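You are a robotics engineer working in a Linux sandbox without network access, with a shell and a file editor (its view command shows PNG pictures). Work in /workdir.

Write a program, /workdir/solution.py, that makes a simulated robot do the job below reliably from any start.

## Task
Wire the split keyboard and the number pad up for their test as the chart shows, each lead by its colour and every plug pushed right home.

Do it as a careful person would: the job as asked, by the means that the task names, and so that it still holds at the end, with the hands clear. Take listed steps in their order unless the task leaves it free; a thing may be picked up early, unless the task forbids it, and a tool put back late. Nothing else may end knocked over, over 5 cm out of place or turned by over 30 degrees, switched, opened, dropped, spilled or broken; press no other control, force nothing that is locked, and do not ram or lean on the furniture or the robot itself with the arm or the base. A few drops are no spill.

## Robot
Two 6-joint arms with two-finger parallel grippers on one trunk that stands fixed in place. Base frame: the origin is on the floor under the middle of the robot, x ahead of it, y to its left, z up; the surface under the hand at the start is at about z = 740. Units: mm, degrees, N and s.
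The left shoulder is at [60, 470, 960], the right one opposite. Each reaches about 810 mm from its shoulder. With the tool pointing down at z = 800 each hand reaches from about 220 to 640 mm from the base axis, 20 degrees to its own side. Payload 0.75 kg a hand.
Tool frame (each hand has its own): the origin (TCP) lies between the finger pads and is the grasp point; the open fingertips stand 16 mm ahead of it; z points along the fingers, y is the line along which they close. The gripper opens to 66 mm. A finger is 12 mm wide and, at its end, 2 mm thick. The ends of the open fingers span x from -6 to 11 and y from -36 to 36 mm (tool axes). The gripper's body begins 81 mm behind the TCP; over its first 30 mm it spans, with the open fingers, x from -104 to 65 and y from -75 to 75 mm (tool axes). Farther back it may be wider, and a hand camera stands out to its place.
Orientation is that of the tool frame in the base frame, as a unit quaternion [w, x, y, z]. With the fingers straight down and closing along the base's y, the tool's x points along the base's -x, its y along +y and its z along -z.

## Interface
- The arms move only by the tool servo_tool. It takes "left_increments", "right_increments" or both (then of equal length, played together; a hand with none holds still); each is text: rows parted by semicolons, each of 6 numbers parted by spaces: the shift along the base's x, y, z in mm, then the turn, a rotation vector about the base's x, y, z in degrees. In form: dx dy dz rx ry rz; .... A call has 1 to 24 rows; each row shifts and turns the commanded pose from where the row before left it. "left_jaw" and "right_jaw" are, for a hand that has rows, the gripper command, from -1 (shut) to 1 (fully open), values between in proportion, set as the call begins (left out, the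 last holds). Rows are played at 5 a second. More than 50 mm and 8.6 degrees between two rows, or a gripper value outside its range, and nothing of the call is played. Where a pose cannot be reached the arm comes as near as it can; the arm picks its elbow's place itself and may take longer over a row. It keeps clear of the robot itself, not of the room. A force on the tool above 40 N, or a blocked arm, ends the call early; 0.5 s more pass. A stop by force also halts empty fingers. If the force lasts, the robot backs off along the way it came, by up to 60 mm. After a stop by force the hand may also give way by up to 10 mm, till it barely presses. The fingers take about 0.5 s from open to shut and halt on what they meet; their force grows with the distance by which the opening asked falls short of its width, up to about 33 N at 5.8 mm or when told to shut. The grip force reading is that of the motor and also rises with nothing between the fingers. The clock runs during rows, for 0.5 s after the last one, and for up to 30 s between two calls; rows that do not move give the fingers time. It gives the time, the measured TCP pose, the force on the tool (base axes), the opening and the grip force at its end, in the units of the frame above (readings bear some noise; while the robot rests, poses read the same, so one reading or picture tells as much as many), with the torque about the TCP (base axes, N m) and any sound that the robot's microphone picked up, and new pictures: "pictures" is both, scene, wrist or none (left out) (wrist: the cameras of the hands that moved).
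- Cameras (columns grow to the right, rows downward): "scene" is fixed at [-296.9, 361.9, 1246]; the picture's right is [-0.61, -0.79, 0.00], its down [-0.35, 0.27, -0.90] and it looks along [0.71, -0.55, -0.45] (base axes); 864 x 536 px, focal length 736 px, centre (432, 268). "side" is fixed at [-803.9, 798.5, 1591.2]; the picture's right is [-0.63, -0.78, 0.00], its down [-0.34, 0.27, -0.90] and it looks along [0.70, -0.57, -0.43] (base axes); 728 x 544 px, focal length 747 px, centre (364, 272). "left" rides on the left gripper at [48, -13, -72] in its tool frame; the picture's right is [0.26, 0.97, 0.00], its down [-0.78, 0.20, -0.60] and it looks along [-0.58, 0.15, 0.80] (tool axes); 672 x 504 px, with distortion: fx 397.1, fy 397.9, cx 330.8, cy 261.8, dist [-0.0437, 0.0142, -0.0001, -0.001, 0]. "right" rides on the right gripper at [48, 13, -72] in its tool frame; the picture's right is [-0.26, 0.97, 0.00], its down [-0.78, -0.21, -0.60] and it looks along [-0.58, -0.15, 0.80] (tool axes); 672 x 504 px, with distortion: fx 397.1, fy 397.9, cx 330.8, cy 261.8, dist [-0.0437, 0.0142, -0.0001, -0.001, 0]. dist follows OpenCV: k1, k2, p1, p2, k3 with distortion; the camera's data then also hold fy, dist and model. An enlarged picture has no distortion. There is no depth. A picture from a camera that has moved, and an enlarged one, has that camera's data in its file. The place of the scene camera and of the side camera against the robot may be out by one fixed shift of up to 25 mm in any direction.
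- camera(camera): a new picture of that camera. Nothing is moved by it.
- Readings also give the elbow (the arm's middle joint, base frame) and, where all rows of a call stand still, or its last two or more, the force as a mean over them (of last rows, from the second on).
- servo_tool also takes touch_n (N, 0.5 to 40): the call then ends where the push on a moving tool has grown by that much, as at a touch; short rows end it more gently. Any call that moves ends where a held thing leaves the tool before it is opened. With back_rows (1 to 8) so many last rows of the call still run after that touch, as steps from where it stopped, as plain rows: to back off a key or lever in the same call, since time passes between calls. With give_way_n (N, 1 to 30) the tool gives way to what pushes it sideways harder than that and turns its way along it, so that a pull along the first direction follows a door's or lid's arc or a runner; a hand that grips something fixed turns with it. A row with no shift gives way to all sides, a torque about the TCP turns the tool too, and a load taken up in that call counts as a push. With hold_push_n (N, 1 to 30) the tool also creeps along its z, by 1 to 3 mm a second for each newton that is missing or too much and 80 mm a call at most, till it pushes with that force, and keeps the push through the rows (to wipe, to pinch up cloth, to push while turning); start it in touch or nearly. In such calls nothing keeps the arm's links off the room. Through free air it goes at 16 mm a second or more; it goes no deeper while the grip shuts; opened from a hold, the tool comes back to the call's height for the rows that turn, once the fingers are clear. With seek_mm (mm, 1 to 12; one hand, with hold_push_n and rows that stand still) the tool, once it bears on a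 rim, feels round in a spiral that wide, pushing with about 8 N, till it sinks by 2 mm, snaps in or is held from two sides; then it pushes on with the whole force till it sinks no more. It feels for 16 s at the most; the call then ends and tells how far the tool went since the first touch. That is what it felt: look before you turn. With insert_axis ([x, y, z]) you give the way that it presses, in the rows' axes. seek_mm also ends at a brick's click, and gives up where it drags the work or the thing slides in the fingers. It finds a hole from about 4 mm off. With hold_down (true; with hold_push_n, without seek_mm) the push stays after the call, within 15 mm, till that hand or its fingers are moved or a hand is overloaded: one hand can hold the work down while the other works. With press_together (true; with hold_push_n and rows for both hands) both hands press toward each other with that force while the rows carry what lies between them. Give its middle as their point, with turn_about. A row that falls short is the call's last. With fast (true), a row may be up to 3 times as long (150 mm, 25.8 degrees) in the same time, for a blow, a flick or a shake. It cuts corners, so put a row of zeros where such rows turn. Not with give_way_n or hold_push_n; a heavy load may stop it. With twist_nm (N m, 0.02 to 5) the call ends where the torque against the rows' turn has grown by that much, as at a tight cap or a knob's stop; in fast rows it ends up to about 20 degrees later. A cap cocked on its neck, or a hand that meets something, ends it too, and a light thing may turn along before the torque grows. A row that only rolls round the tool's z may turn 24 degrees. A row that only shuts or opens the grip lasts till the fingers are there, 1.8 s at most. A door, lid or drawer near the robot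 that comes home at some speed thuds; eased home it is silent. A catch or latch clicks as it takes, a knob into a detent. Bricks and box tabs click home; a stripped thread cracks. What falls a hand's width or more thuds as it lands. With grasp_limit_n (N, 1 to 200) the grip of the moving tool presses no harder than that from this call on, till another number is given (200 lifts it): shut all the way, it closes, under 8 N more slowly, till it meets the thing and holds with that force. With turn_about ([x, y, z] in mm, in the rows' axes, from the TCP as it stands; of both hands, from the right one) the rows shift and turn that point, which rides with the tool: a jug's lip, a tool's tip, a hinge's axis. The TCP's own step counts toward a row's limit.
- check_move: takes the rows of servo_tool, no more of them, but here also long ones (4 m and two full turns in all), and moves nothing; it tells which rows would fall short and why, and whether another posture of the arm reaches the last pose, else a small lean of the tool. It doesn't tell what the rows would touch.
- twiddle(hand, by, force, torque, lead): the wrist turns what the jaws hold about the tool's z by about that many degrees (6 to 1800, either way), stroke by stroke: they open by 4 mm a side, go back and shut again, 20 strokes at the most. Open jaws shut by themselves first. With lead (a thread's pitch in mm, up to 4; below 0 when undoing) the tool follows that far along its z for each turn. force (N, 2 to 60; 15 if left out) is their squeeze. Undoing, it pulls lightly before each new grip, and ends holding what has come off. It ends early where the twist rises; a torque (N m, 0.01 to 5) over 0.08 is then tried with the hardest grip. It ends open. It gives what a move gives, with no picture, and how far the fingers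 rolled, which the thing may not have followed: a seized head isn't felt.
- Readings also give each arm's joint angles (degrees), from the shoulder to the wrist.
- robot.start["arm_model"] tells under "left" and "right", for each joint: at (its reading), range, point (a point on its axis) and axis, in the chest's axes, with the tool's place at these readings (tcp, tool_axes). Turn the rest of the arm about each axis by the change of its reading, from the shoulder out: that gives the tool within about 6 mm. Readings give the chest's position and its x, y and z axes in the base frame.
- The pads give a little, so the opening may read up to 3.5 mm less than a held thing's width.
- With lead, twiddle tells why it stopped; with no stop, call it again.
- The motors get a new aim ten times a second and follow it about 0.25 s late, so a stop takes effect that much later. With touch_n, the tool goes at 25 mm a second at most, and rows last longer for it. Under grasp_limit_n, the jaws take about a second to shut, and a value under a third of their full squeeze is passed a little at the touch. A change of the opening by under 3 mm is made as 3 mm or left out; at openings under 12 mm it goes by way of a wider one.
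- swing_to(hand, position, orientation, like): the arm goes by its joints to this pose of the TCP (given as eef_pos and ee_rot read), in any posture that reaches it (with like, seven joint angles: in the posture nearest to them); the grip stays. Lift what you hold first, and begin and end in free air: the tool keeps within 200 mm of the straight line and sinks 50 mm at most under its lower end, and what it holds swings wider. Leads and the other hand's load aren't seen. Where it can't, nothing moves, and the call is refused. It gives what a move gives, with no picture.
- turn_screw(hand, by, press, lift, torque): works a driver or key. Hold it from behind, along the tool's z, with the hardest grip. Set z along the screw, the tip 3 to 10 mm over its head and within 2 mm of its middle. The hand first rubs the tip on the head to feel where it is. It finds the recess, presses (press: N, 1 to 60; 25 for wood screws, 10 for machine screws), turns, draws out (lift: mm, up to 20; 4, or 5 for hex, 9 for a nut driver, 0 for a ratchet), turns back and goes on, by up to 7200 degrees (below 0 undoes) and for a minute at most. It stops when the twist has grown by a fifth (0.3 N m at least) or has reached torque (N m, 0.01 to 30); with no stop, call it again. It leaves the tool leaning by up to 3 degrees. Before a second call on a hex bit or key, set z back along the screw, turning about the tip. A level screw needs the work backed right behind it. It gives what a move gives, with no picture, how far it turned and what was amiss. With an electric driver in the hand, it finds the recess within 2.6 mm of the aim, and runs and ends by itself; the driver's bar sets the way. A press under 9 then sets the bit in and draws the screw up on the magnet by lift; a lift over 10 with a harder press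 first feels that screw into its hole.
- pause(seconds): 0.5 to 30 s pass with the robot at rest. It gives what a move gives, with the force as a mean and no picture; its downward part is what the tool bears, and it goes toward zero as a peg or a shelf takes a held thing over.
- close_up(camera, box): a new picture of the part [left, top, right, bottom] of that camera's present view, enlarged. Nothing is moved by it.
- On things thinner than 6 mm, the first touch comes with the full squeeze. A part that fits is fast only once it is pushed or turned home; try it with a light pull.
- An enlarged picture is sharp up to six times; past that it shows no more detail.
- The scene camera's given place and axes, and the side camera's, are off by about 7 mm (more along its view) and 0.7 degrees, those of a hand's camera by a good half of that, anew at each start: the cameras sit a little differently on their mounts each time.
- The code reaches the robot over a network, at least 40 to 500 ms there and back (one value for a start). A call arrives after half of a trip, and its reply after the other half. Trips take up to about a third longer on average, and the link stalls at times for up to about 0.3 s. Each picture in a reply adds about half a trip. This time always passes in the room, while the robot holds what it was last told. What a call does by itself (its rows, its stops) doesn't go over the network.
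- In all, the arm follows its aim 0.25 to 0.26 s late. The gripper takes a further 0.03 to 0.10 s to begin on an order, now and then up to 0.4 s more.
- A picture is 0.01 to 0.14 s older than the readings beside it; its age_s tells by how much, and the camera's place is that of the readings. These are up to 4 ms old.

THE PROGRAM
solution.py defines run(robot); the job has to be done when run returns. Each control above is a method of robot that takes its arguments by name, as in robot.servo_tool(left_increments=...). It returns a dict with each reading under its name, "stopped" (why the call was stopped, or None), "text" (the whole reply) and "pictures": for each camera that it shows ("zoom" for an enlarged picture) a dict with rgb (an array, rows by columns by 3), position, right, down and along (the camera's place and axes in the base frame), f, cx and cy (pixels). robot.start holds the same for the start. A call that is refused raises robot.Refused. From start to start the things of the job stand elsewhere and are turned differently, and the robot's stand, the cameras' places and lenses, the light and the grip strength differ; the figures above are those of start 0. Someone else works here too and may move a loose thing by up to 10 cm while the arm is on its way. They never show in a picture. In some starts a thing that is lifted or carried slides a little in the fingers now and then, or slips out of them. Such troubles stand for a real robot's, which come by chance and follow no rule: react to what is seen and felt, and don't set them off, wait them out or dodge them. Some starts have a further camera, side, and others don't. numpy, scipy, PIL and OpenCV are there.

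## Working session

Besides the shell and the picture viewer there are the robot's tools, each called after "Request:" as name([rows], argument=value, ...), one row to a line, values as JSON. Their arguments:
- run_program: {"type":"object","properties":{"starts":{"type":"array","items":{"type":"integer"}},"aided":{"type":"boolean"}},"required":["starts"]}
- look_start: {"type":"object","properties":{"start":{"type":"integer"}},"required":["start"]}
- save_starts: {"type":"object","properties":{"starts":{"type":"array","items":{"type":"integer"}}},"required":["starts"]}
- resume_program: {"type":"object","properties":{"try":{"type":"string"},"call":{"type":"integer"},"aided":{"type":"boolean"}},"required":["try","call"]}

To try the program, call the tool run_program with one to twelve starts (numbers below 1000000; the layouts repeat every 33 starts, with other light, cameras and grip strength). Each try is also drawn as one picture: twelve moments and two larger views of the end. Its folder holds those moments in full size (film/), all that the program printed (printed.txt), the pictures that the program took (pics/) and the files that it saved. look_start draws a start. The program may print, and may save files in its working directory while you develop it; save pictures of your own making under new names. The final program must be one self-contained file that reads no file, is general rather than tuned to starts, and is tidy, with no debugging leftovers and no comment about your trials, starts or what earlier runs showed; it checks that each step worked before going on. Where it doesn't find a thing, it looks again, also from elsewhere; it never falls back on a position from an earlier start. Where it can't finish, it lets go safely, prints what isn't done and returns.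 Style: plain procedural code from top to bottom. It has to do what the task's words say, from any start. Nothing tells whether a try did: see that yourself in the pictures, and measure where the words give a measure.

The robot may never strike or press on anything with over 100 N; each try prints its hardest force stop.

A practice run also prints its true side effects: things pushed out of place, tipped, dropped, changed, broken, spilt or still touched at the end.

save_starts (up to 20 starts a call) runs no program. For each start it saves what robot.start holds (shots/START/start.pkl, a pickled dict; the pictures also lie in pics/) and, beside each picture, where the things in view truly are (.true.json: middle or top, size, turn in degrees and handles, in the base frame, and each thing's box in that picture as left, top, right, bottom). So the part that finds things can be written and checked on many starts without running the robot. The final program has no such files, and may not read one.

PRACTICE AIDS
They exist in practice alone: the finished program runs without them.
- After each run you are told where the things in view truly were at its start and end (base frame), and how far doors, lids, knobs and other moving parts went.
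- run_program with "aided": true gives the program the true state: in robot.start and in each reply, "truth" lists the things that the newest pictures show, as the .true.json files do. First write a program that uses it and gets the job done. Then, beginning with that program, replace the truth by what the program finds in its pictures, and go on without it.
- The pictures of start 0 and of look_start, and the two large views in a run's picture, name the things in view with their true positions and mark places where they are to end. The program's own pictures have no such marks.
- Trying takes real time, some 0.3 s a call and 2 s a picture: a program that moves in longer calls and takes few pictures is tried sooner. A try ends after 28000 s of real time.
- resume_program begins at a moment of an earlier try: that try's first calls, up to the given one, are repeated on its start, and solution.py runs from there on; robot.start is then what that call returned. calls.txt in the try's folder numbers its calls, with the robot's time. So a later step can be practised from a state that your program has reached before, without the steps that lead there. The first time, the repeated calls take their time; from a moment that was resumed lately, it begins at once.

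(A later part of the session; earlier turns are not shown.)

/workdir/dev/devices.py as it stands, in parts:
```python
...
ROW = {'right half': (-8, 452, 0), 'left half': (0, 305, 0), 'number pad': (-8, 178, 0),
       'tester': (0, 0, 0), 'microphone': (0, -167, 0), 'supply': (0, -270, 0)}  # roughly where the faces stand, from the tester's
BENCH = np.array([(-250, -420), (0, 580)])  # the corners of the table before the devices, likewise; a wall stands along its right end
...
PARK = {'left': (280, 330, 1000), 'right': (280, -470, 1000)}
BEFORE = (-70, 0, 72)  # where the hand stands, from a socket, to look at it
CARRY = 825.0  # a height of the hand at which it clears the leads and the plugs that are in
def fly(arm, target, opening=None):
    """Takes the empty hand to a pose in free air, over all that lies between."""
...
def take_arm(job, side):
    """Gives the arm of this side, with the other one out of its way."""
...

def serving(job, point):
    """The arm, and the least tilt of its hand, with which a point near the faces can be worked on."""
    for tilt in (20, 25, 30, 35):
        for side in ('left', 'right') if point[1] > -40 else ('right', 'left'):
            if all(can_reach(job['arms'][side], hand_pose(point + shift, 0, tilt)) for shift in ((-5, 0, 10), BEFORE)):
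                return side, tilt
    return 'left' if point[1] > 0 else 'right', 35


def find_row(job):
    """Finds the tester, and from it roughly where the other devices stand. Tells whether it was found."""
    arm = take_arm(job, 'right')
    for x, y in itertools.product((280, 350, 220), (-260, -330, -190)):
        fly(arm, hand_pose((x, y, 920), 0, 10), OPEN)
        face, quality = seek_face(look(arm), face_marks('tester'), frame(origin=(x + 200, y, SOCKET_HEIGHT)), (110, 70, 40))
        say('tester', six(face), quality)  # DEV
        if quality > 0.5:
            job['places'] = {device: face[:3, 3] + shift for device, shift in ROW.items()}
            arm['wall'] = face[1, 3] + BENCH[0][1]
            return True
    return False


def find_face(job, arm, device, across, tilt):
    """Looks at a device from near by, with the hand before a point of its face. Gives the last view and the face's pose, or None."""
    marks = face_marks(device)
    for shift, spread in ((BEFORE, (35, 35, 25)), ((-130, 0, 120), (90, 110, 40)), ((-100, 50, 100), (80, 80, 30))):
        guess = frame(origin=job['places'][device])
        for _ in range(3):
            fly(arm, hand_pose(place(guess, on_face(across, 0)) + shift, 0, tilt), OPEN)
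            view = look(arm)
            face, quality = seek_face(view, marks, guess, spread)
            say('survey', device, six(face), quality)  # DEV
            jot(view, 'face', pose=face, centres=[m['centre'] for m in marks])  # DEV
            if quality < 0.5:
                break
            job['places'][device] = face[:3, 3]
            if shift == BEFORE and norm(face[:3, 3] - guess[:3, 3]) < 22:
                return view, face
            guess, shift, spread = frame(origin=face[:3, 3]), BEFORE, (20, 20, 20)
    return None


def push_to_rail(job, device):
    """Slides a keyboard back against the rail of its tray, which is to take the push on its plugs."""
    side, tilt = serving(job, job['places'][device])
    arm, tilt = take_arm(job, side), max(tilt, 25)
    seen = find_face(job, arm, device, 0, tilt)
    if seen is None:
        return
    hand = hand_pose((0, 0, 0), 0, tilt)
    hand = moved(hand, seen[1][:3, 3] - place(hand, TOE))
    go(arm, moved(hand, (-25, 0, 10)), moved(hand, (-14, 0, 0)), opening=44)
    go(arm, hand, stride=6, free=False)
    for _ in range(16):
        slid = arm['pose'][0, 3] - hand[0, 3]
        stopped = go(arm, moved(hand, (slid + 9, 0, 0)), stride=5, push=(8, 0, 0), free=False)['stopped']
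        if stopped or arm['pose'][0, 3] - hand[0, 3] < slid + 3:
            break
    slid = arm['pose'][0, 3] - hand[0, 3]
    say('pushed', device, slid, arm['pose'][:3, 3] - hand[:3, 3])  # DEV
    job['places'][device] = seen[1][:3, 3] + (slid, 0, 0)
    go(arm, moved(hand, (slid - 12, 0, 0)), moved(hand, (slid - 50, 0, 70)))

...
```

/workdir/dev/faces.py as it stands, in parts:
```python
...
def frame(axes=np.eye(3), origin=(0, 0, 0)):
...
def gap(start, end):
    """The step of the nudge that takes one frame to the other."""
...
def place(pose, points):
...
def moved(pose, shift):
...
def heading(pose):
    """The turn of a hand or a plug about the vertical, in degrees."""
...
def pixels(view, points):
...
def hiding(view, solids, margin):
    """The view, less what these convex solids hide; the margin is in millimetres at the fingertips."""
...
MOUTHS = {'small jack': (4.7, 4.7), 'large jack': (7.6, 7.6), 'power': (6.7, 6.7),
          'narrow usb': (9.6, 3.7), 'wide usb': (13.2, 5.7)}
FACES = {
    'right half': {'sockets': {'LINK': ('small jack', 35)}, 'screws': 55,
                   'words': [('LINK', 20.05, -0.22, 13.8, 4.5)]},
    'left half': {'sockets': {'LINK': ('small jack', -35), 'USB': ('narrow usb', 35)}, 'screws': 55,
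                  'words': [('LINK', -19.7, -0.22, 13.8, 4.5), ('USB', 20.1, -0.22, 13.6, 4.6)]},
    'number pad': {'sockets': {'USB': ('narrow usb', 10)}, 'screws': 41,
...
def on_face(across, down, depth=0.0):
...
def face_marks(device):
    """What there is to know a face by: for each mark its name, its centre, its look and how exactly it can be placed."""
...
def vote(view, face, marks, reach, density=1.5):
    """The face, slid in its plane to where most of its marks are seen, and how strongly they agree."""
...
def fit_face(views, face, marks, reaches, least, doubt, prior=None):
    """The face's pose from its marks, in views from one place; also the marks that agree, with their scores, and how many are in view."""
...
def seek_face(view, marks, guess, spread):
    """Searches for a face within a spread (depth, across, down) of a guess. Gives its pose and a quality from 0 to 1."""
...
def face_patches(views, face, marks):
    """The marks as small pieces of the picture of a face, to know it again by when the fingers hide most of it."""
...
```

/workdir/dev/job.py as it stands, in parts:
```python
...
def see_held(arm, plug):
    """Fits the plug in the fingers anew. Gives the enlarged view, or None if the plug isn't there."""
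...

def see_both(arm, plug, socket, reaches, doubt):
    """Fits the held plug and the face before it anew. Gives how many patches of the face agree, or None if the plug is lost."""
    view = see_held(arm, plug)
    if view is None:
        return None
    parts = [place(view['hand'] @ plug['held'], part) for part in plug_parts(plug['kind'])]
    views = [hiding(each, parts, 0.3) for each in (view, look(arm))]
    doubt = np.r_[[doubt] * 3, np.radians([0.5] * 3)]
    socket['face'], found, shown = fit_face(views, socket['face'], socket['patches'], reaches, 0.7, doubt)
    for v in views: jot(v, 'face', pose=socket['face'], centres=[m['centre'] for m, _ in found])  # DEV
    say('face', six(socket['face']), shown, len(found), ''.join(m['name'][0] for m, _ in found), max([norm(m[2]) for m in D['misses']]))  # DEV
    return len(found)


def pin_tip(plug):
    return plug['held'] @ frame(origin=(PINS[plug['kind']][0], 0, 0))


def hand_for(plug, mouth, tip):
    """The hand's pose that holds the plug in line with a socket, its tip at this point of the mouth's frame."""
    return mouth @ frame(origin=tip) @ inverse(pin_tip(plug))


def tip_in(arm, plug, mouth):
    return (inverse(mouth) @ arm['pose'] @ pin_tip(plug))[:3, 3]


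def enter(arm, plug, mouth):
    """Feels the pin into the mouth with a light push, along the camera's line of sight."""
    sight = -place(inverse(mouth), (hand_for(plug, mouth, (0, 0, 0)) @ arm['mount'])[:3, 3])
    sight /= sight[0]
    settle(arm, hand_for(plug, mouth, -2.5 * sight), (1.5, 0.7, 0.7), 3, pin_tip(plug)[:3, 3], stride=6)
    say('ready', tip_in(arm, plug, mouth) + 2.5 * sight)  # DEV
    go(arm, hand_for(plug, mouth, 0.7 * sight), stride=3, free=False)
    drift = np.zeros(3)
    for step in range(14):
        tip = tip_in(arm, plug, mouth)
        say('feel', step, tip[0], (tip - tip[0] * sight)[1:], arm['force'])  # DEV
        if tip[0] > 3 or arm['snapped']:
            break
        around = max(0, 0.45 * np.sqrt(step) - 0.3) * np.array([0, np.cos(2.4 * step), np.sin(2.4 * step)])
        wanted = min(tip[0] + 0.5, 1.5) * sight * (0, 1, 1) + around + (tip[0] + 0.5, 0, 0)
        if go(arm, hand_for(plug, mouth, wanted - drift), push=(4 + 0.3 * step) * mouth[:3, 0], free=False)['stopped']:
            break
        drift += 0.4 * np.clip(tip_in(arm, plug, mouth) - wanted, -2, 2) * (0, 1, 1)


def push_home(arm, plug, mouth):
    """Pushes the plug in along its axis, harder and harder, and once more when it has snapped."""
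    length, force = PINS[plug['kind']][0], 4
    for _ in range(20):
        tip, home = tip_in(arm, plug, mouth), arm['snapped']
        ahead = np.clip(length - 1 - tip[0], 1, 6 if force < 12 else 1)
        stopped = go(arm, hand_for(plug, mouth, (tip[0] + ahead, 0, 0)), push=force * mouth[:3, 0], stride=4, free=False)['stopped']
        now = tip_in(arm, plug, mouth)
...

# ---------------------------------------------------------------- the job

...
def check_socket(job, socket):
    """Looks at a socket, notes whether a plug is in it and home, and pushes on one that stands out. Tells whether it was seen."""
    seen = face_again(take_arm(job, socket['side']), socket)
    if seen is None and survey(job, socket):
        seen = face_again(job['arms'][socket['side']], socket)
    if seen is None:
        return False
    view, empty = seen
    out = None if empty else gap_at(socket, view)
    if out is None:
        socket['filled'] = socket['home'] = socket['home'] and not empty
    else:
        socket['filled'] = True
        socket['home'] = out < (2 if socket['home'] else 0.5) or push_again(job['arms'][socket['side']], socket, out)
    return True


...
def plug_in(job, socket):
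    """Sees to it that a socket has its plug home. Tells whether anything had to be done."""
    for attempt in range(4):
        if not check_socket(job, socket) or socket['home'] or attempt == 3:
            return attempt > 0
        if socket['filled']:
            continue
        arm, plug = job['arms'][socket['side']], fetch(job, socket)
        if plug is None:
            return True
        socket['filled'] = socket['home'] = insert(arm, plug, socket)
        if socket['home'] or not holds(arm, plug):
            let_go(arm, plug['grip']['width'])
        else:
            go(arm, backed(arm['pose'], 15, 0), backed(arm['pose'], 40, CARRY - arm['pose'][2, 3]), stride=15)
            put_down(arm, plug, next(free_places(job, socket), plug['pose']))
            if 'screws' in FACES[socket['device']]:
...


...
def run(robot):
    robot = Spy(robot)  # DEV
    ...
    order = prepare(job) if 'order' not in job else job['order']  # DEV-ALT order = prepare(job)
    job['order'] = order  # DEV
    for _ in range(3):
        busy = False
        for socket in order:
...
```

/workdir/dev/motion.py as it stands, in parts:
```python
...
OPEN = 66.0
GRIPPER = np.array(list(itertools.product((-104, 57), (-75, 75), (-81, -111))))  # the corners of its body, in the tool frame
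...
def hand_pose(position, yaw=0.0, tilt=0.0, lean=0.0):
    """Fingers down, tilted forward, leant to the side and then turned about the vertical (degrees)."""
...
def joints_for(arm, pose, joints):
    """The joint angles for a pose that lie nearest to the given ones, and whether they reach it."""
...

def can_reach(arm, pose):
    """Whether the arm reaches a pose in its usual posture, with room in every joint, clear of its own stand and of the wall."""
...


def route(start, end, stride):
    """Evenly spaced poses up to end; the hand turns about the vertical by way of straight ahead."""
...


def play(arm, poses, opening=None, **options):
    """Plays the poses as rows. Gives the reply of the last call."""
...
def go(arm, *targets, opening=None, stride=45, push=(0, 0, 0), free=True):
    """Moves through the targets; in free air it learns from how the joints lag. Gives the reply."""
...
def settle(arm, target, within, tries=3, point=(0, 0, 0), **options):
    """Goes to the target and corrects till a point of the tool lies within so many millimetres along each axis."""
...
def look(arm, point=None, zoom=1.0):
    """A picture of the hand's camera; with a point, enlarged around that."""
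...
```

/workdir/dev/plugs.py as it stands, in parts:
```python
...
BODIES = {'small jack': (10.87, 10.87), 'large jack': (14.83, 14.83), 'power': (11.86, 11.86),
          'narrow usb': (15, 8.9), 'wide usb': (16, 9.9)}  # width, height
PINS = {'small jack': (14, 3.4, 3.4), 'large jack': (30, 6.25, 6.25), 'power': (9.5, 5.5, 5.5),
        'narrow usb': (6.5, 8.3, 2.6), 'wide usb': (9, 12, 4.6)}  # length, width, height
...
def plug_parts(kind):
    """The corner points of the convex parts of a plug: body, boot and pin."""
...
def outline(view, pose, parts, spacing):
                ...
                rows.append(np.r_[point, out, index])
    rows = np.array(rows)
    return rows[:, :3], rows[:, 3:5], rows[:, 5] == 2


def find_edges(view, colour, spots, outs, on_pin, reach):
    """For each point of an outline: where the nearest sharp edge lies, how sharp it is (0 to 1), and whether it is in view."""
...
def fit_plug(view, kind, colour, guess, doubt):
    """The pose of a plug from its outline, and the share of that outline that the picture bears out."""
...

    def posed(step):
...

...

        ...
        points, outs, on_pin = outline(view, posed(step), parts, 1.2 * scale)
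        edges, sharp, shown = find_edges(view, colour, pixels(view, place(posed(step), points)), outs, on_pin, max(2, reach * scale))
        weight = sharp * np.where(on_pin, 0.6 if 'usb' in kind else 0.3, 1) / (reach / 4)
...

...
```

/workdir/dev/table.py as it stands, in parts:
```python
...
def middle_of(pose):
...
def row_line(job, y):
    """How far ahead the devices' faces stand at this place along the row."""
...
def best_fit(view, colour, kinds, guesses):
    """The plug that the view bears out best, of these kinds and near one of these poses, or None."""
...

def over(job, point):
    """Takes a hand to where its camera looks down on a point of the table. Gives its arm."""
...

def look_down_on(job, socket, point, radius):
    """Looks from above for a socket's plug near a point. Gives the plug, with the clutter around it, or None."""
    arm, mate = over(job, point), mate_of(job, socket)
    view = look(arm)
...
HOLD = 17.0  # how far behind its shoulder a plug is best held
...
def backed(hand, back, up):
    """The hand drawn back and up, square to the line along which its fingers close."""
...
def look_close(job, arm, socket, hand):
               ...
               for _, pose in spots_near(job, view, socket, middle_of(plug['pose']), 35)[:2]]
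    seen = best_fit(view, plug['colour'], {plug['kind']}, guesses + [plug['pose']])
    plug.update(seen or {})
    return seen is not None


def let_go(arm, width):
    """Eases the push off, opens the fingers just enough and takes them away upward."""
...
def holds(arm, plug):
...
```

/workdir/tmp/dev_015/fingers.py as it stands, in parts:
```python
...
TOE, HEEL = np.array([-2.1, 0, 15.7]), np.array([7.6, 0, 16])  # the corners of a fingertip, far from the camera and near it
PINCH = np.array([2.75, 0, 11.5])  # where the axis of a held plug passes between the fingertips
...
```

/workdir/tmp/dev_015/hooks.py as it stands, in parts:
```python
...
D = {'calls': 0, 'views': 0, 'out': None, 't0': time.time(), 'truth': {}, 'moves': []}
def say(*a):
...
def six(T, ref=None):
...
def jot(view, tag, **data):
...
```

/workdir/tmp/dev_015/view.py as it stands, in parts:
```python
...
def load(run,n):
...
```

```bash
cd /workdir/dev; cp -r /workdir/dev /workdir/tmp/dev_018; python - <<'E'
import re
def sub(path, old, new, count=1):
    s=open(path).read()
    assert s.count(old)>=1, (path, old[:60])
    open(path,'w').write(s.replace(old,new,count))
def between(path, a, b, new):
    s=open(path).read(); i=s.index(a); j=s.index(b,i) if b else len(s)
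    open(path,'w').write(s[:i]+new+s[j:])

between('motion.py','def can_reach(','def route(','''def elbow_bend(arm, pose):
    """How many degrees the elbow is bent at a pose; 0 if a joint has no room there or the gripper would meet the stand or the wall."""
    x, y, _ = place(pose, GRIPPER).min(0)
    if x < (180 if pose[2, 3] < 800 else 150) or y < arm['wall'] + 5:
        return 0
    out, sense = pose[:3, 3] - arm['pivots'][0], arm['axes'][0, 2]
    swing = np.degrees(np.arctan2(out[1], out[0])) * sense
    joints, reached = joints_for(arm, pose, np.radians([swing, 30, 90, 0, 55, swing - sense * heading(pose)]))
    room = np.minimum(joints - arm['limits'][0], arm['limits'][1] - joints)
    return np.degrees(joints[2]) if reached and room.min() > np.radians(4) and joints[4] > np.radians(8) else 0


def can_reach(arm, pose):
    return elbow_bend(arm, pose) > 0


''')
sub('plugs.py','''    rows = np.array(rows)
''','''    rows = np.reshape(rows, (-1, 6))
''')
sub('plugs.py','''        edges, sharp, shown = find_edges(view, colour, pixels(view, place(posed(step), points))''','''        if len(points) < 8:
            return guess, 0.0
        edges, sharp, shown = find_edges(view, colour, pixels(view, place(posed(step), points))''')

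sub('devices.py','BEFORE = (-70, 0, 72)','BEFORE = (-60, 0, 80)')
between('devices.py','def serving(','def find_row(','''def serving(job, point):
    """The arm and the tilt of its hand for work on a point near the faces: an arm that is stretched out is hard to steer."""
    def merit(choice):
        side, tilt = choice
        bend = min(elbow_bend(job['arms'][side], hand_pose(point + shift, 0, tilt)) for shift in ((-20, 0, 10), BEFORE))
        return min(bend, 70) - 0.4 * tilt + 8 * (side == 'left' and bend > 0)

    return max(itertools.product(PARK, (20, 25, 30)), key=merit)


# A hand's place is read truly, its turn some degrees askew. As all faces stand square to the robot, the axes with which
# a face is seen tell by how much. A face is kept with these axes and with the place to which a hand has to go.

def as_seen(pose, hand):
    return frame(pose[:3, :3], hand[:3, 3] + pose[:3, :3] @ (pose[:3, 3] - hand[:3, 3]))


def as_kept(pose, hand):
    return frame(pose[:3, :3], hand[:3, 3] + pose[:3, :3].T @ (pose[:3, 3] - hand[:3, 3]))


''')
sub('devices.py','''job['places'] = {device: face[:3, 3] + shift for device, shift in ROW.items()}
            arm['wall'] = face[1, 3] + BENCH[0][1]''','''job['places'] = {device: as_kept(face, arm['pose'])[:3, 3] + shift for device, shift in ROW.items()}
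            arm['wall'] = job['places']['tester'][1] + BENCH[0][1]''')
between('devices.py','def find_face(',None,'''def find_face(job, arm, device, across, tilt):
    """Looks at a device from before a point of its face. Gives views from there and the face as seen in them, or None."""
    marks = face_marks(device)
    for shift, spread in ((BEFORE, (35, 35, 25)), ((-130, 0, 120), (90, 110, 40)), ((-100, 50, 100), (80, 80, 30))):
        for _ in range(3):
            guess = frame(origin=job['places'][device])
            fly(arm, hand_pose(place(guess, on_face(across, 0)) + shift, 0, tilt), OPEN)
            views = [look(arm)]
            face, quality = seek_face(views[0], marks, guess, spread)
            say('survey', device, six(face), quality)  # DEV
            jot(views[0], 'face', pose=face, centres=[m['centre'] for m in marks])  # DEV
            if quality < 0.5:
                break
            job['places'][device] = as_kept(face, arm['pose'])[:3, 3]
            if shift == BEFORE and norm(job['places'][device] - guess[:3, 3]) < 22:
                return views, face
            shift, spread = BEFORE, (20, 20, 20)
    return None


def push_to_rail(job, device):
    """Slides a keyboard back against the rail of its tray, which is to take the push on its plugs."""
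    side, tilt = serving(job, job['places'][device])
    arm, tilt = take_arm(job, side), max(tilt, 25)
    if find_face(job, arm, device, 0, tilt) is None:
        return
    hand, force = hand_pose((0, 0, 0), 0, tilt), 7
    hand = moved(hand, job['places'][device] + (0, 0, 3) - place(hand, TOE))
    go(arm, moved(hand, (-25, 0, 10)), moved(hand, (-12, 0, 0)), opening=44)
    go(arm, hand, stride=6, free=False)
    slid = arm['pose'][0, 3] - hand[0, 3]
    for _ in range(20):
        stopped = go(arm, moved(hand, (slid + 2, 0, 0)), stride=6, push=(force, 0, 0), free=False)['stopped']
        before, slid = slid, arm['pose'][0, 3] - hand[0, 3]
        say('rail', force, arm['pose'][:3, 3] - hand[:3, 3])  # DEV
        force += 4 * (slid < before + 2)
        if stopped or force > 15:
            break
    say('pushed', device, slid, arm['pose'][:3, 3] - hand[:3, 3])  # DEV
    job['places'][device] = job['places'][device] + (slid, 0, 0)
    go(arm, moved(hand, (slid - 12, 0, 0)), moved(hand, (slid - 50, 0, 70)))


def mouth_of(socket):
    return moved(socket['face'], on_face(socket['across'], 0))


def shows_mouth(socket, found):
    return any(norm(mark['centre'] - on_face(socket['across'], 0)) < 1 for mark, _ in found)


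def more_views(arm, socket, point):
    """An enlarged view of a socket and, of a keyboard, a view with the fingers shut, past which its screws show."""
    views = [look(arm, point, 2.3)]
    if 'screws' in FACES[socket['device']]:
        play(arm, [arm['aim']] * 2, 0)
        views.append(look(arm))
    return views


def survey(job, socket):
    """Looks at a socket with the empty hand that is to serve it, and notes its pose and the look of the face around it."""
    device, marks = socket['device'], face_marks(socket['device'])
    side, tilt = serving(job, job['places'][device] + on_face(socket['across'], 0))
    arm = take_arm(job, side)
    seen = find_face(job, arm, device, socket['across'], tilt)
    if seen is None:
        return False
    views, face = seen
    views = more_views(arm, socket, place(face, on_face(socket['across'], 0))) + views
    doubt = np.r_[10, 10, 10, np.radians([2.5, 2.5, 3])]
    face = fit_face(views, face, marks, (6, 1.5, 1), 0.55, doubt, frame(origin=face[:3, 3]))[0]
    socket.update(side=side, tilt=tilt, face=as_kept(face, arm['pose']), axes=face[:3, :3], patches=face_patches(views, face, marks))
    say('socket', device, socket['label'], side, tilt, six(socket['face']), len(socket['patches']), ' '.join('%s%.1f' % (m[0][0], norm(m[2])) for m in D['misses']), true(device))  # DEV
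    for v in views: jot(v, 'face', pose=face, centres=[m['centre'] for m in marks])  # DEV
    return True


def face_again(arm, socket):
    """Looks at a surveyed socket and fits its face anew. Gives the enlarged view and whether the mouth is seen empty, or None."""
    fly(arm, hand_pose(mouth_of(socket)[:3, 3] + BEFORE, 0, socket['tilt']), OPEN)
    expected = as_seen(frame(socket['axes'], socket['face'][:3, 3]), arm['pose'])
    whole = look(arm)
    views = more_views(arm, socket, place(expected, on_face(socket['across'], 0))) + [whole]
    start = vote(whole, expected, socket['patches'], (15, 15), 3)[0]
    doubt = np.r_[8, 5, 5, np.radians([1, 1, 1])]
    face, found, shown = fit_face(views, start, socket['patches'], (4, 1.5, 1), 0.7, doubt, expected)
    say('again', socket['device'], socket['label'], six(face, expected), len(found), shown, true(socket['device']))  # DEV
    for v in views: jot(v, 'face', pose=face, centres=[m['centre'] for m, _ in found])  # DEV
    if len(found) < max(3, 0.3 * shown):
        return None
    socket['face'] = as_kept(face, arm['pose'])
    return views[0], shows_mouth(socket, found)


def gap_at(socket, view):
    """How far the plug in a socket stands out from home, or None if none is seen there."""
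    mouth = as_seen(mouth_of(socket), view['hand'])
    fits = [fit_plug(view, socket['kind'], socket['colour'], mouth @ frame(origin=(-out, 0, 0)),
                     np.r_[4, np.r_[0.3, 0.3, np.radians([0.5, 1, 1])] * min(1 + out / 2, 4)])
            for out in np.arange(0, PINS[socket['kind']][0], 3)]
    pose, quality = max(fits, key=lambda fit: fit[1])
    jot(view, 'plug', kind=socket['kind'], colour=socket['colour'], pose=pose, quality=quality)  # DEV
    say('gap', socket['kind'], six(pose, mouth), quality)  # DEV
    return -gap(mouth, pose)[0] if quality > 0.35 else None
''')

between('table.py','def over(','def look_down_on(','''def over(job, point, side):
    """Takes a hand, if it can the one of this side, to where its camera looks down on a point of the table. Gives its arm."""
    point = (min(point[0], row_line(job, point[1]) - 45), max(point[1], job['arms']['right']['wall'] + 100), 885)
    poses = [backed(hand_pose(point, yaw, tilt), back, 0)
             for tilt, back in ((-15, 5), (0, 15), (15, 45), (30, 90)) for yaw in (0, 45, -45)]
    if not can_reach(job['arms'][side], poses[3]):
        side = 'left' if point[1] > 0 else 'right'
    arm = take_arm(job, side)
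    fly(arm, next((pose for pose in poses if can_reach(arm, pose)), poses[-3]), OPEN)
    return arm


''')
sub('table.py',"over(job, point), mate_of","over(job, point, socket['side']), mate_of")
sub('table.py','''    seen = best_fit(view, plug['colour'], {plug['kind']}, guesses + [plug['pose']])
    plug.update(seen or {})
    return seen is not None
''','''    for farther in (0, -0.06, 0.06):
        seen = best_fit(view, plug['colour'], {plug['kind']},
                        [moved(pose, farther * (middle_of(pose) - view['pose'][:3, 3])) for pose in guesses + [plug['pose']]])
        if seen:
            plug.update(seen)
            return True
    return False
''')

between('job.py','def see_both(','# ---------------------------------------------------------------- the job','''def pin_tip(plug):
    return plug['held'] @ frame(origin=(PINS[plug['kind']][0], 0, 0))


def hand_for(plug, socket, tip):
    """The hand's pose that holds the plug in line with a socket, its tip at this point from the mouth."""
    mouth, hand = mouth_of(socket), inverse(pin_tip(plug))
    return frame(mouth[:3, :3] @ hand[:3, :3], mouth[:3, 3] + tip + hand[:3, 3])


def tip_at(arm, plug, socket):
    """Where the tip of the held plug is, from the mouth of a socket."""
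    return as_kept(frame(socket['face'][:3, :3], (arm['pose'] @ pin_tip(plug))[:3, 3]), arm['pose'])[:3, 3] - mouth_of(socket)[:3, 3]


def stand_for(arm):
    """Where a plug's tip is held, from a socket, so that the mouth shows between the fingers."""
    return np.array([-18, 0.57 * arm['mount'][1, 3], 0])


def see_both(arm, plug, socket, doubt):
    """Holds the plug before its socket and fits both anew, the face within a doubt of its depth. Tells whether both were seen."""
    for aside in (0, 4, -4):
        go(arm, hand_for(plug, socket, stand_for(arm) + (0, aside, 0)), stride=10)
        view = see_held(arm, plug)
        if view is None:
            return False
        parts = [place(view['hand'] @ plug['held'], part) for part in plug_parts(plug['kind'])]
        views = [hiding(each, parts, 0.3) for each in (view, look(arm))]
        face, found, shown = fit_face(views, as_seen(socket['face'], view['hand']), socket['patches'], (6, 3, 1.5, 1), 0.7,
                                      np.r_[doubt, 4, 4, np.radians([0.5] * 3)])
        for v in views: jot(v, 'face', pose=face, centres=[m['centre'] for m, _ in found])  # DEV
        say('face', six(as_kept(face, view['hand']), socket['face']), shown, len(found), ''.join(m['name'][0] for m, _ in found), max([norm(m[2]) for m in D['misses']]), true(socket['device']))  # DEV
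        if len(found) > 2 or shows_mouth(socket, found):
            socket['face'] = as_kept(face, view['hand'])
            return True
    return False


def touch_face(arm, plug, socket):
    """Touches the face with the pin, beside the mouth, and corrects its depth along the camera's line of sight."""
    sight = as_seen(mouth_of(socket), arm['pose'])[:3, 3] - (arm['pose'] @ arm['mount'])[:3, 3]
    beside = np.array([0, np.sign(stand_for(arm)[1]) * (5 + MOUTHS[plug['kind']][1] / 2), 0])
    go(arm, hand_for(plug, socket, beside), stride=6, free=False)
    go(arm, hand_for(plug, socket, beside + (tip_at(arm, plug, socket)[0] + 1, 0, 0)), push=(4.5, 0, 0), stride=4, free=False)
    tip = tip_at(arm, plug, socket)
    say('touch', tip, tip - beside, arm['force'])  # DEV
    socket['face'] = moved(socket['face'], sight / sight[0] * tip[0])


def enter(arm, plug, socket):
    """Feels the pin into the mouth with a light push, from one place after another. Tells whether it went in."""
    for spot in np.array([(0, 0, 0), (0, 0, 0.9), (0, 0, -0.9), (0, 1, 0.3), (0, -1, -0.3)]):
        settle(arm, hand_for(plug, socket, spot - (2.5, 0, 0)), (1.3, 0.6, 0.6), 3, pin_tip(plug)[:3, 3], stride=6)
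        say('ready', spot, tip_at(arm, plug, socket))  # DEV
        go(arm, hand_for(plug, socket, spot + (0.7, 0, 0)), stride=3, free=False)
        drift = np.zeros(3)
        for step in range(6):
            tip = tip_at(arm, plug, socket)
            say('feel', step, tip, arm['force'])  # DEV
            if tip[0] > 1.4 or arm['snapped']:
                return True
            if step < 5:
                drift += 0.3 * np.clip(tip - spot, -2, 2) * (0, 1, 1)
                go(arm, hand_for(plug, socket, spot - drift + (0.6, 0, 0)), push=(4.5 * (tip[0] > -1.2 or step > 0), 0, 0), free=False)
    return False


def push_home(arm, plug, socket):
    """Pushes the plug in along its axis, harder and harder, rocks it if it sticks, and pushes once more when it has snapped."""
    length, force, tip = PINS[plug['kind']][0], 5, tip_at(arm, plug, socket)
    axis = (tip - np.clip(tip, -1.2, 1.2)) * (0, 1, 1)
    rocks = [(0, 0, 0), (0, 0, 2), (0, 0, -2), (0, 2, 0), (0, -2, 0)]
    for _ in range(25):
        home, ahead = arm['snapped'], np.clip(length - 1 - tip[0], 1, 6 if force < 10 else 1)
        stopped = go(arm, hand_for(plug, socket, axis + rocks[0] + (tip[0] + ahead, 0, 0)), push=(force, 0, 0), stride=5, free=False)['stopped']
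        before, tip = tip, tip_at(arm, plug, socket)
        say('push', force, rocks[0], tip, arm['snapped'], arm['force'], 'STOPPED' if stopped else '')  # DEV
        if not arm['snapped'] and (tip[0] < before[0] + 2.5 or tip[0] > length - 2):
            if force < 26 and len(rocks) == 5 and not stopped:
                force += 7
            else:
                force -= 4 * bool(stopped)
                rocks.pop(0)
        if home or not rocks or not holds(arm, plug):
            break


def insert(arm, plug, socket):
    """Brings the held plug to its socket and pushes it in. Tells whether it is in, home or not."""
    arm['snapped'] = False
    if see_held(arm, plug) is None:
        return False
    start, hand = arm['pose'], hand_for(plug, socket, stand_for(arm))
    go(arm, moved(start, (min(0, hand[0, 3] - 40 - start[0, 3]), 0, 0)), moved(hand, (-40, 0, CARRY - hand[2, 3])),
       moved(hand, (-12, 0, 12)), stride=25)
    if not see_both(arm, plug, socket, 3):
        return False
    for _ in range(3):
        touch_face(arm, plug, socket)
        if not see_both(arm, plug, socket, 0.1):
            return False
        if enter(arm, plug, socket):
            push_home(arm, plug, socket)
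        tip = tip_at(arm, plug, socket)
        say('TRY', plug['kind'], socket['device'], arm['side'], socket['tilt'], 'home', arm['snapped'], tip)  # DEV
        if not arm['snapped']: look(arm, place(arm['pose'], PINCH - (8, 0, 0)), 1.9); say('true', true(socket['device']), true(plug['colour'] + ' ' + plug['kind'] + ' plug'))  # DEV
        if arm['snapped'] or tip[0] > PINS[plug['kind']][0] / 2 + 1:
            return True
        inside = arm['pose']
        go(arm, hand_for(plug, socket, tip * (0, 1, 1) - (4, 0, 0)), stride=6, free=False)
        if not see_both(arm, plug, socket, 3):
            if tip[0] > 2:  # the pin sticks, and the keyboard has come along
                go(arm, inside, stride=6, push=(8, 0, 0), free=False)
            return tip[0] > 2
    return False


def push_again(arm, socket, out):
    """Takes hold of a plug that stands out of its socket by so much, and pushes it home. Tells whether it snapped."""
    kind, hand = socket['kind'], hand_pose((0, 0, 0), 0, socket['tilt'])
    plug = {'kind': kind, 'colour': socket['colour'], 'grip': {'behind': HOLD, 'width': BODIES[kind][0]},
            'held': inverse(moved(hand, (-HOLD, 0, -1) - place(hand, PINCH)))}
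    hand = hand_for(plug, socket, (PINS[kind][0] - out, 0, 0))
    settle(arm, backed(hand, 0, 20), 1.5, 2, opening=BODIES[kind][0] + 13)
    settle(arm, hand, 1, 2, stride=6)
    play(arm, [arm['aim']] * 4, 0)
    arm['snapped'] = False
    if see_held(arm, plug):
        push_home(arm, plug, socket)
    say('PUSH AGAIN', out, arm['snapped'])  # DEV
    let_go(arm, BODIES[kind][0])
    return arm['snapped']


''')
sub('job.py','''        socket['home'] = out < (2 if socket['home'] else 0.5) or push_again(job['arms'][socket['side']], socket, out)
''','''        socket['home'] = (socket['home'] and out < 2) or push_again(job['arms'][socket['side']], socket, out) or out < 1
''')
sub('job.py','''        socket['filled'] = socket['home'] = insert(arm, plug, socket)
        if socket['home'] or not holds(arm, plug):''','''        socket['filled'], socket['home'] = insert(arm, plug, socket), arm['snapped']
        if socket['filled'] or not holds(arm, plug):''')
sub('job.py',"    for _ in range(3):\n        busy = False","    for _ in range(4):\n        busy = False")
s=open('hooks.py').read()
s+='''def true(name):
    t = [x for x in (D.get('last truth') or []) if name in x['name']]
    return 'T' + ' '.join('%s/%s/%s' % (np.round(x.get('centre', x.get('top')), 1).tolist(), x.get('yaw'), x.get('tilt', '')) for x in t[:2]) if t else ''
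'''
open('hooks.py','w').write(s)
E
python -c "
import json
t=json.load(open('/workdir/shots/0/pics/000_scene.true.json'))
for x in t['things']: print({k:v for k,v in x.items() if k not in ('box','corners','handles')})" | cut -c1-200 | tail -22; grep -n "truth" /workdir/tmp/job_old.py | head -5; python -c "import job"
```

```text
{'name': 'red test lead', 'centre': [428.0, 57.0, 743.0], 'top_z': 746.0}
{'name': 'red small jack plug', 'centre': [404.0, 209.0, 745.0], 'size': [11.0, 11.0, 52.0], 'yaw': 9.0, 'tilt': 90, 'foot_top_z': [739.0, 752.0]}
{'name': 'red small jack plug', 'centre': [453.0, -95.0, 745.0], 'size': [11.0, 11.0, 52.0], 'yaw': -171.0, 'tilt': 90, 'foot_top_z': [739.0, 752.0]}
{'name': 'blue test lead', 'centre': [278.0, -84.0, 742.0], 'top_z': 745.0}
{'name': 'blue narrow usb plug', 'centre': [271.0, 155.0, 744.0], 'size': [15.0, 9.0, 44.0], 'yaw': 7.0, 'tilt': 90, 'foot_top_z': [740.0, 749.0]}
{'name': 'yellow test lead', 'centre': [315.0, 58.0, 743.0], 'top_z': 745.0}
{'name': 'yellow narrow usb plug', 'centre': [278.0, 219.0, 744.0], 'size': [15.0, 9.0, 44.0], 'yaw': 15.0, 'tilt': 90, 'foot_top_z': [740.0, 749.0]}
{'name': 'yellow wide usb plug', 'centre': [351.0, -105.0, 745.0], 'size': [16.0, 10.0, 47.0], 'yaw': -167.0, 'tilt': 90, 'foot_top_z': [740.0, 750.0]}
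{'name': 'white test lead', 'centre': [411.0, -300.0, 743.0], 'top_z': 748.0}
{'name': 'white large jack plug', 'centre': [416.0, -133.0, 747.0], 'size': [15.0, 15.0, 68.0], 'yaw': -2.0, 'tilt': 90, 'foot_top_z': [739.0, 756.0]}
{'name': 'white large jack plug', 'centre': [407.0, -467.0, 747.0], 'size': [15.0, 15.0, 68.0], 'yaw': 178.0, 'tilt': 90, 'foot_top_z': [739.0, 756.0]}
{'name': 'black test lead', 'centre': [295.0, -406.0, 743.0], 'top_z': 746.0}
{'name': 'black power plug', 'centre': [298.0, -230.0, 746.0], 'size': [12.0, 12.0, 48.0], 'yaw': -1.0, 'tilt': 90, 'foot_top_z': [739.0, 753.0]}
{'name': 'black power plug', 'centre': [294.0, -583.0, 746.0], 'size': [12.0, 12.0, 48.0], 'yaw': 179.0, 'tilt': 90, 'foot_top_z': [739.0, 753.0]}
{'name': 'left keyboard half', 'centre': [522.0, 25.0, 786.0], 'size': [120.0, 104.0, 38.0], 'yaw': 90.0, 'tilt': 0, 'foot_top_z': [767.0, 805.0]}
{'name': 'number pad', 'centre': [517.0, -106.0, 786.0], 'size': [92.0, 104.0, 38.0], 'yaw': 88.0, 'tilt': 0, 'foot_top_z': [767.0, 805.0]}
```

```bash
cd /workdir/dev; python - <<'E'
s=open('hooks.py').read()
s=s.replace("if name in x['name']]","if all(w in x['name'] for w in name.split())]")
s+='''def wanted(order):
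    only = open('/workdir/tmp/only.txt').read().split()
    return [s for s in order if not only or any(w in s['device'] for w in only)]
'''
open('hooks.py','w').write(s)
s=open('job.py').read()
s=s.replace("    job['order'] = order  # DEV\n","    job['order'] = order = wanted(order)  # DEV\n")
open('job.py','w').write(s)
E
echo "half pad" > /workdir/tmp/only.txt; cat /workdir/solution.py
```

```text
import sys; sys.path.insert(0,'/workdir/dev'); from job import *
```

Request:
run_program(starts=[0,4,19,30,9,16], aided=true)

```text
start 0: the program ran to its end; ended at 1310 s after 1040 calls; force stops 0; side effects: none; picture: runs/019_start0/film.png
truly, at the start (base frame, mm): red test lead middle [428.0, 57.0, 743.0]; red small jack plug middle [404.0, 209.0, 745.0], turned 9.0 degrees; red small jack plug middle [453.0, -95.0, 745.0], turned -171.0 degrees; blue test lead middle [278.0, -84.0, 742.0]; blue narrow usb plug middle [271.0, 155.0, 744.0], turned 7.0 degrees; yellow test lead middle [315.0, 58.0, 743.0]; yellow narrow usb plug middle [278.0, 219.0, 744.0], turned 15.0 degrees; yellow wide usb plug middle [351.0, -105.0, 745.0], turned -167.0 degrees; white test lead middle [411.0, -300.0, 743.0]; white large jack plug middle [416.0, -133.0, 747.0], turned -2.0 degrees; white large jack plug middle [407.0, -467.0, 747.0], turned 178.0 degrees; black test lead middle [295.0, -406.0, 743.0]; black power plug middle [298.0, -230.0, 746.0], turned -1.0 degrees; black power plug middle [294.0, -583.0, 746.0], turned 179.0 degrees; left keyboard half middle [522.0, 25.0, 786.0], turned 90.0 degrees; number pad middle [517.0, -106.0, 786.0], turned 88.0 degrees
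truly, at the end (base frame, mm): red test lead middle [372.0, 83.0, 764.0]; red small jack plug middle [441.0, 133.0, 778.0], turned -90.0 degrees; red small jack plug middle [459.0, 59.0, 780.0], turned -89.0 degrees; blue test lead middle [297.0, -125.0, 750.0]; blue narrow usb plug middle [455.0, -11.0, 780.0], turned -90.0 degrees; blue wide usb plug middle [271.0, -323.0, 745.0], turned -173.0 degrees; yellow test lead middle [321.0, -95.0, 748.0]; yellow narrow usb plug middle [338.0, -124.0, 744.0], turned 155.0 degrees; yellow wide usb plug middle [394.0, -135.0, 745.0], turned -173.0 degrees; white test lead middle [410.0, -300.0, 743.0]; white large jack plug middle [416.0, -133.0, 748.0], turned -3.0 degrees; white large jack plug middle [407.0, -467.0, 747.0], turned 178.0 degrees; black test lead middle [295.0, -406.0, 743.0]; black power plug middle [298.0, -230.0, 746.0], turned -1.0 degrees; black power plug middle [294.0, -583.0, 746.0], turned 179.0 degrees; right keyboard half middle [505.0, 168.0, 785.0], turned 90.0 degrees
Not done: the white lead is not in the MIC socket of the tester.
Not done: the white lead is not in the OUT socket of the microphone.
Not done: the black lead is not in the POWER socket of the tester.
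Not done: the black lead is not in the OUT socket of the supply.
Not done: the yellow lead is not in the USB socket of the number pad.
Not done: the yellow lead is not in the PAD socket of the tester.
Not done: the blue lead is not in the KEYS socket of the tester.

start 4: the program ran to its end; ended at 656 s after 459 calls; force stops 5, the hardest at 40 N; side effects: none; picture: runs/019_start4/film.png
truly, at the start (base frame, mm): red test lead middle [461.0, 57.0, 743.0]; red small jack plug middle [488.0, 209.0, 745.0], turned -10.0 degrees; red small jack plug middle [436.0, -95.0, 745.0], turned 170.0 degrees; blue test lead middle [410.0, -132.0, 742.0]; blue narrow usb plug middle [354.0, 102.0, 744.0], turned 15.0 degrees; blue wide usb plug middle [453.0, -369.0, 745.0], turned -172.0 degrees; yellow test lead middle [345.0, 57.0, 743.0]; yellow narrow usb plug middle [308.0, 218.0, 744.0], turned 13.0 degrees; yellow wide usb plug middle [381.0, -105.0, 745.0], turned -167.0 degrees; white test lead middle [472.0, -407.0, 743.0]; white large jack plug middle [477.0, -240.0, 747.0], turned 2.0 degrees; white large jack plug middle [466.0, -574.0, 747.0], turned 178.0 degrees; black test lead middle [485.0, -306.0, 744.0]; black power plug middle [489.0, -130.0, 746.0], turned -4.0 degrees; black power plug middle [507.0, -479.0, 746.0], turned -167.0 degrees; left keyboard half middle [569.0, 19.0, 786.0], turned 93.0 degrees
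truly, at the end (base frame, mm): red test lead middle [459.0, 65.0, 767.0]; red small jack plug middle [509.0, 133.0, 780.0], turned -90.0 degrees; red small jack plug middle [509.0, 55.0, 780.0], turned 91.0 degrees; blue test lead middle [424.0, -126.0, 748.0]; blue narrow usb plug middle [505.0, -14.0, 780.0], turned -94.0 degrees; blue wide usb plug middle [451.0, -352.0, 745.0], turned -170.0 degrees; yellow test lead middle [345.0, 57.0, 743.0]; yellow narrow usb plug middle [308.0, 218.0, 744.0], turned 13.0 degrees; yellow wide usb plug middle [381.0, -105.0, 745.0], turned -167.0 degrees; white test lead middle [472.0, -407.0, 743.0]; white large jack plug middle [477.0, -240.0, 747.0], turned 2.0 degrees; white large jack plug middle [466.0, -574.0, 747.0], turned 178.0 degrees; black test lead middle [485.0, -306.0, 744.0]; black power plug middle [489.0, -130.0, 746.0], turned -4.0 degrees; black power plug middle [507.0, -479.0, 746.0], turned -167.0 degrees; right keyboard half middle [573.0, 168.0, 786.0], turned 90.0 degrees
Not done: the white lead is not in the MIC socket of the tester.
Not done: the white lead is not in the OUT socket of the microphone.
Not done: the black lead is not in the POWER socket of the tester.
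Not done: the black lead is not in the OUT socket of the supply.
Not done: the yellow lead is not in the USB socket of the number pad.
Not done: the yellow lead is not in the PAD socket of the tester.
Not done: the blue lead is not in the KEYS socket of the tester.

start 19: the program ran to its end; ended at 1147 s after 846 calls; force stops 0; side effects: none; picture: runs/019_start19/film.png
truly, at the start (base frame, mm): red test lead middle [439.0, 130.0, 743.0]; red small jack plug middle [441.0, 284.0, 745.0], turned -1.0 degrees; red small jack plug middle [438.0, -24.0, 745.0], turned 180.0 degrees; blue test lead middle [292.0, 52.0, 742.0]; blue narrow usb plug middle [280.0, 292.0, 744.0], turned 3.0 degrees; blue wide usb plug middle [303.0, -189.0, 745.0], turned -177.0 degrees; yellow test lead middle [375.0, 132.0, 743.0]; yellow narrow usb plug middle [387.0, 297.0, 744.0], turned -4.0 degrees; yellow wide usb plug middle [362.0, -34.0, 745.0], turned 176.0 degrees; white test lead middle [438.0, -275.0, 743.0]; white large jack plug middle [441.0, -108.0, 747.0], turned -1.0 degrees; white large jack plug middle [438.0, -442.0, 747.0], turned 180.0 degrees; black test lead middle [303.0, -387.0, 743.0]; black power plug middle [349.0, -217.0, 746.0], turned -15.0 degrees; black power plug middle [257.0, -558.0, 746.0], turned 165.0 degrees; left keyboard half middle [522.0, 75.0, 786.0], turned 90.0 degrees
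truly, at the end (base frame, mm): red test lead middle [375.0, 131.0, 768.0]; red small jack plug middle [459.0, 176.0, 780.0], turned -90.0 degrees; red small jack plug middle [459.0, 110.0, 780.0], turned -90.0 degrees; blue test lead middle [319.0, 5.0, 750.0]; blue narrow usb plug middle [455.0, 41.0, 781.0], turned -91.0 degrees; blue wide usb plug middle [316.0, -182.0, 748.0], turned 133.0 degrees; yellow test lead middle [337.0, -102.0, 745.0]; yellow narrow usb plug middle [340.0, -50.0, 748.0], turned -62.0 degrees; yellow wide usb plug middle [376.0, -48.0, 745.0], turned -64.0 degrees; white test lead middle [438.0, -275.0, 743.0]; white large jack plug middle [441.0, -108.0, 747.0], turned -1.0 degrees; white large jack plug middle [438.0, -442.0, 747.0], turned 180.0 degrees; black test lead middle [303.0, -387.0, 743.0]; black power plug middle [349.0, -217.0, 746.0], turned -15.0 degrees; black power plug middle [257.0, -558.0, 746.0], turned 165.0 degrees; right keyboard half middle [523.0, 211.0, 786.0], turned 90.0 degrees
Not done: the white lead is not in the MIC socket of the tester.
Not done: the white lead is not in the OUT socket of the microphone.
Not done: the black lead is not in the POWER socket of the tester.
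Not done: the black lead is not in the OUT socket of the supply.
Not done: the yellow lead is not in the USB socket of the number pad.
Not done: the yellow lead is not in the PAD socket of the tester.
Not done: the blue lead is not in the KEYS socket of the tester.

start 30: the program ran to its end; ended at 2343 s after 1398 calls; force stops 2, the hardest at 40 N; side effects: none; picture: runs/019_start30/film.png
truly, at the start (base frame, mm): red test lead middle [361.0, 13.0, 743.0]; red small jack plug middle [405.0, 160.0, 745.0], turned -17.0 degrees; red small jack plug middle [318.0, -135.0, 745.0], turned 164.0 degrees; blue test lead middle [216.0, 21.0, 742.0]; blue narrow usb plug middle [230.0, 261.0, 744.0], turned -3.0 degrees; blue wide usb plug middle [203.0, -220.0, 745.0], turned 177.0 degrees; yellow test lead middle [275.0, 119.0, 743.0]; yellow narrow usb plug middle [267.0, 284.0, 744.0], turned 3.0 degrees; yellow wide usb plug middle [283.0, -47.0, 745.0], turned -177.0 degrees; white test lead middle [364.0, -386.0, 743.0]; white large jack plug middle [326.0, -223.0, 747.0], turned 13.0 degrees; white large jack plug middle [403.0, -548.0, 747.0], turned -167.0 degrees; black test lead middle [249.0, -294.0, 743.0]; black power plug middle [240.0, -117.0, 746.0], turned 3.0 degrees; black power plug middle [259.0, -470.0, 746.0], turned -177.0 degrees; left keyboard half middle [453.0, 74.0, 786.0], turned 84.0 degrees
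truly, at the end (base frame, mm): red test lead middle [319.0, 139.0, 760.0]; red small jack plug middle [391.0, 193.0, 778.0], turned -90.0 degrees; red small jack plug middle [409.0, 106.0, 780.0], turned -91.0 degrees; blue test lead middle [274.0, 65.0, 749.0]; blue narrow usb plug middle [318.0, 261.0, 744.0], turned -40.0 degrees; blue wide usb plug middle [219.0, -162.0, 748.0], turned 147.0 degrees; yellow test lead middle [375.0, -52.0, 755.0]; yellow narrow usb plug middle [405.0, -65.0, 780.0], turned -90.0 degrees; yellow wide usb plug middle [272.0, -36.0, 748.0], turned -49.0 degrees; white test lead middle [364.0, -386.0, 743.0]; white large jack plug middle [327.0, -223.0, 748.0], turned 12.0 degrees; white large jack plug middle [403.0, -548.0, 747.0], turned -167.0 degrees; black test lead middle [249.0, -294.0, 743.0]; black power plug middle [240.0, -117.0, 746.0], turned 3.0 degrees; black power plug middle [259.0, -470.0, 746.0], turned -177.0 degrees; right keyboard half middle [455.0, 228.0, 785.0], turned 90.0 degrees
Not done: the white lead is not in the MIC socket of the tester.
Not done: the white lead is not in the OUT socket of the microphone.
Not done: the black lead is not in the POWER socket of the tester.
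Not done: the black lead is not in the OUT socket of the supply.
Not done: the yellow lead is not in the PAD socket of the tester.
Not done: the blue lead is not in the USB socket of the left half.
Not done: the blue lead is not in the KEYS socket of the tester.

start 9: the program ran to its end; ended at 944 s after 737 calls; force stops 7, the hardest at 40 N; side effects: none; picture: runs/019_start9/film.png
truly, at the start (base frame, mm): red test lead middle [466.0, 127.0, 743.0]; red small jack plug middle [460.0, 281.0, 745.0], turned 2.0 degrees; red small jack plug middle [474.0, -27.0, 745.0], turned -177.0 degrees; blue test lead middle [356.0, -58.0, 742.0]; blue narrow usb plug middle [352.0, 183.0, 744.0], turned 1.0 degrees; blue wide usb plug middle [359.0, -299.0, 745.0], turned -179.0 degrees; yellow test lead middle [389.0, 107.0, 743.0]; yellow narrow usb plug middle [370.0, 271.0, 744.0], turned 6.0 degrees; yellow wide usb plug middle [408.0, -58.0, 745.0], turned -174.0 degrees; white test lead middle [421.0, -272.0, 743.0]; white large jack plug middle [475.0, -114.0, 747.0], turned -19.0 degrees; white large jack plug middle [368.0, -430.0, 747.0], turned 161.0 degrees; black test lead middle [466.0, -418.0, 743.0]; black power plug middle [457.0, -241.0, 746.0], turned 3.0 degrees; black power plug middle [477.0, -594.0, 746.0], turned -177.0 degrees; left keyboard half middle [611.0, 75.0, 786.0], turned 90.0 degrees
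truly, at the end (base frame, mm): red test lead middle [476.0, 150.0, 766.0]; red small jack plug middle [559.0, 200.0, 780.0], turned -89.0 degrees; red small jack plug middle [559.0, 109.0, 780.0], turned -90.0 degrees; blue test lead middle [396.0, -72.0, 749.0]; blue narrow usb plug middle [555.0, 39.0, 780.0], turned -91.0 degrees; blue wide usb plug middle [359.0, -291.0, 745.0], turned 180.0 degrees; yellow test lead middle [492.0, -45.0, 747.0]; yellow narrow usb plug middle [437.0, -33.0, 753.0], turned -30.0 degrees; yellow wide usb plug middle [416.0, -54.0, 745.0], turned -38.0 degrees; white test lead middle [421.0, -272.0, 743.0]; white large jack plug middle [475.0, -114.0, 747.0], turned -19.0 degrees; white large jack plug middle [368.0, -430.0, 747.0], turned 161.0 degrees; black test lead middle [466.0, -418.0, 743.0]; black power plug middle [457.0, -241.0, 746.0], turned 3.0 degrees; black power plug middle [477.0, -594.0, 746.0], turned -177.0 degrees; right keyboard half middle [623.0, 235.0, 786.0], turned 90.0 degrees
Not done: the white lead is not in the MIC socket of the tester.
Not done: the white lead is not in the OUT socket of the microphone.
Not done: the black lead is not in the POWER socket of the tester.
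Not done: the black lead is not in the OUT socket of the supply.
Not done: the yellow lead is not in the USB socket of the number pad.
Not done: the yellow lead is not in the PAD socket of the tester.
Not done: the blue lead is not in the KEYS socket of the tester.

start 16: the program ran to its end; ended at 1367 s after 1139 calls; force stops 1, the hardest at 40 N; side effects: none; picture: runs/019_start16/film.png
truly, at the start (base frame, mm): red test lead middle [428.0, 132.0, 743.0]; red small jack plug middle [458.0, 284.0, 745.0], turned -11.0 degrees; red small jack plug middle [401.0, -19.0, 745.0], turned 169.0 degrees; blue test lead middle [269.0, 28.0, 742.0]; blue narrow usb plug middle [274.0, 269.0, 744.0], turned -1.0 degrees; blue wide usb plug middle [263.0, -213.0, 745.0], turned 179.0 degrees; yellow test lead middle [358.0, -75.0, 743.0]; yellow narrow usb plug middle [305.0, 81.0, 744.0], turned 19.0 degrees; yellow wide usb plug middle [411.0, -233.0, 745.0], turned -161.0 degrees; white test lead middle [431.0, -291.0, 743.0]; white large jack plug middle [427.0, -124.0, 747.0], turned 2.0 degrees; white large jack plug middle [437.0, -457.0, 747.0], turned -178.0 degrees; black test lead middle [348.0, -380.0, 743.0]; black power plug middle [306.0, -208.0, 746.0], turned 14.0 degrees; black power plug middle [391.0, -552.0, 746.0], turned -166.0 degrees; left keyboard half middle [498.0, 76.0, 785.0], turned 95.0 degrees
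truly, at the end (base frame, mm): red test lead middle [416.0, 138.0, 765.0]; red small jack plug middle [457.0, 187.0, 780.0], turned -86.0 degrees; red small jack plug middle [441.0, 110.0, 778.0], turned 87.0 degrees; blue test lead middle [303.0, -12.0, 750.0]; blue narrow usb plug middle [437.0, 40.0, 778.0], turned -90.0 degrees; blue wide usb plug middle [289.0, -205.0, 745.0], turned 13.0 degrees; yellow test lead middle [377.0, -83.0, 754.0]; yellow narrow usb plug middle [374.0, 33.0, 754.0], turned -13.0 degrees; yellow wide usb plug middle [421.0, -227.0, 748.0], turned 44.0 degrees; white test lead middle [431.0, -291.0, 743.0]; white large jack plug middle [427.0, -124.0, 747.0], turned 1.0 degrees; white large jack plug middle [437.0, -457.0, 747.0], turned -178.0 degrees; black test lead middle [348.0, -380.0, 743.0]; black power plug middle [306.0, -208.0, 746.0], turned 14.0 degrees; black power plug middle [391.0, -552.0, 746.0], turned -166.0 degrees; right keyboard half middle [519.0, 227.0, 786.0], turned 94.0 degrees
Not done: the white lead is not in the MIC socket of the tester.
Not done: the white lead is not in the OUT socket of the microphone.
Not done: the black lead is not in the POWER socket of the tester.
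Not done: the black lead is not in the OUT socket of the supply.
Not done: the yellow lead is not in the USB socket of the number pad.
Not done: the yellow lead is not in the PAD socket of the tester.
Not done: the blue lead is not in the KEYS socket of the tester.
```

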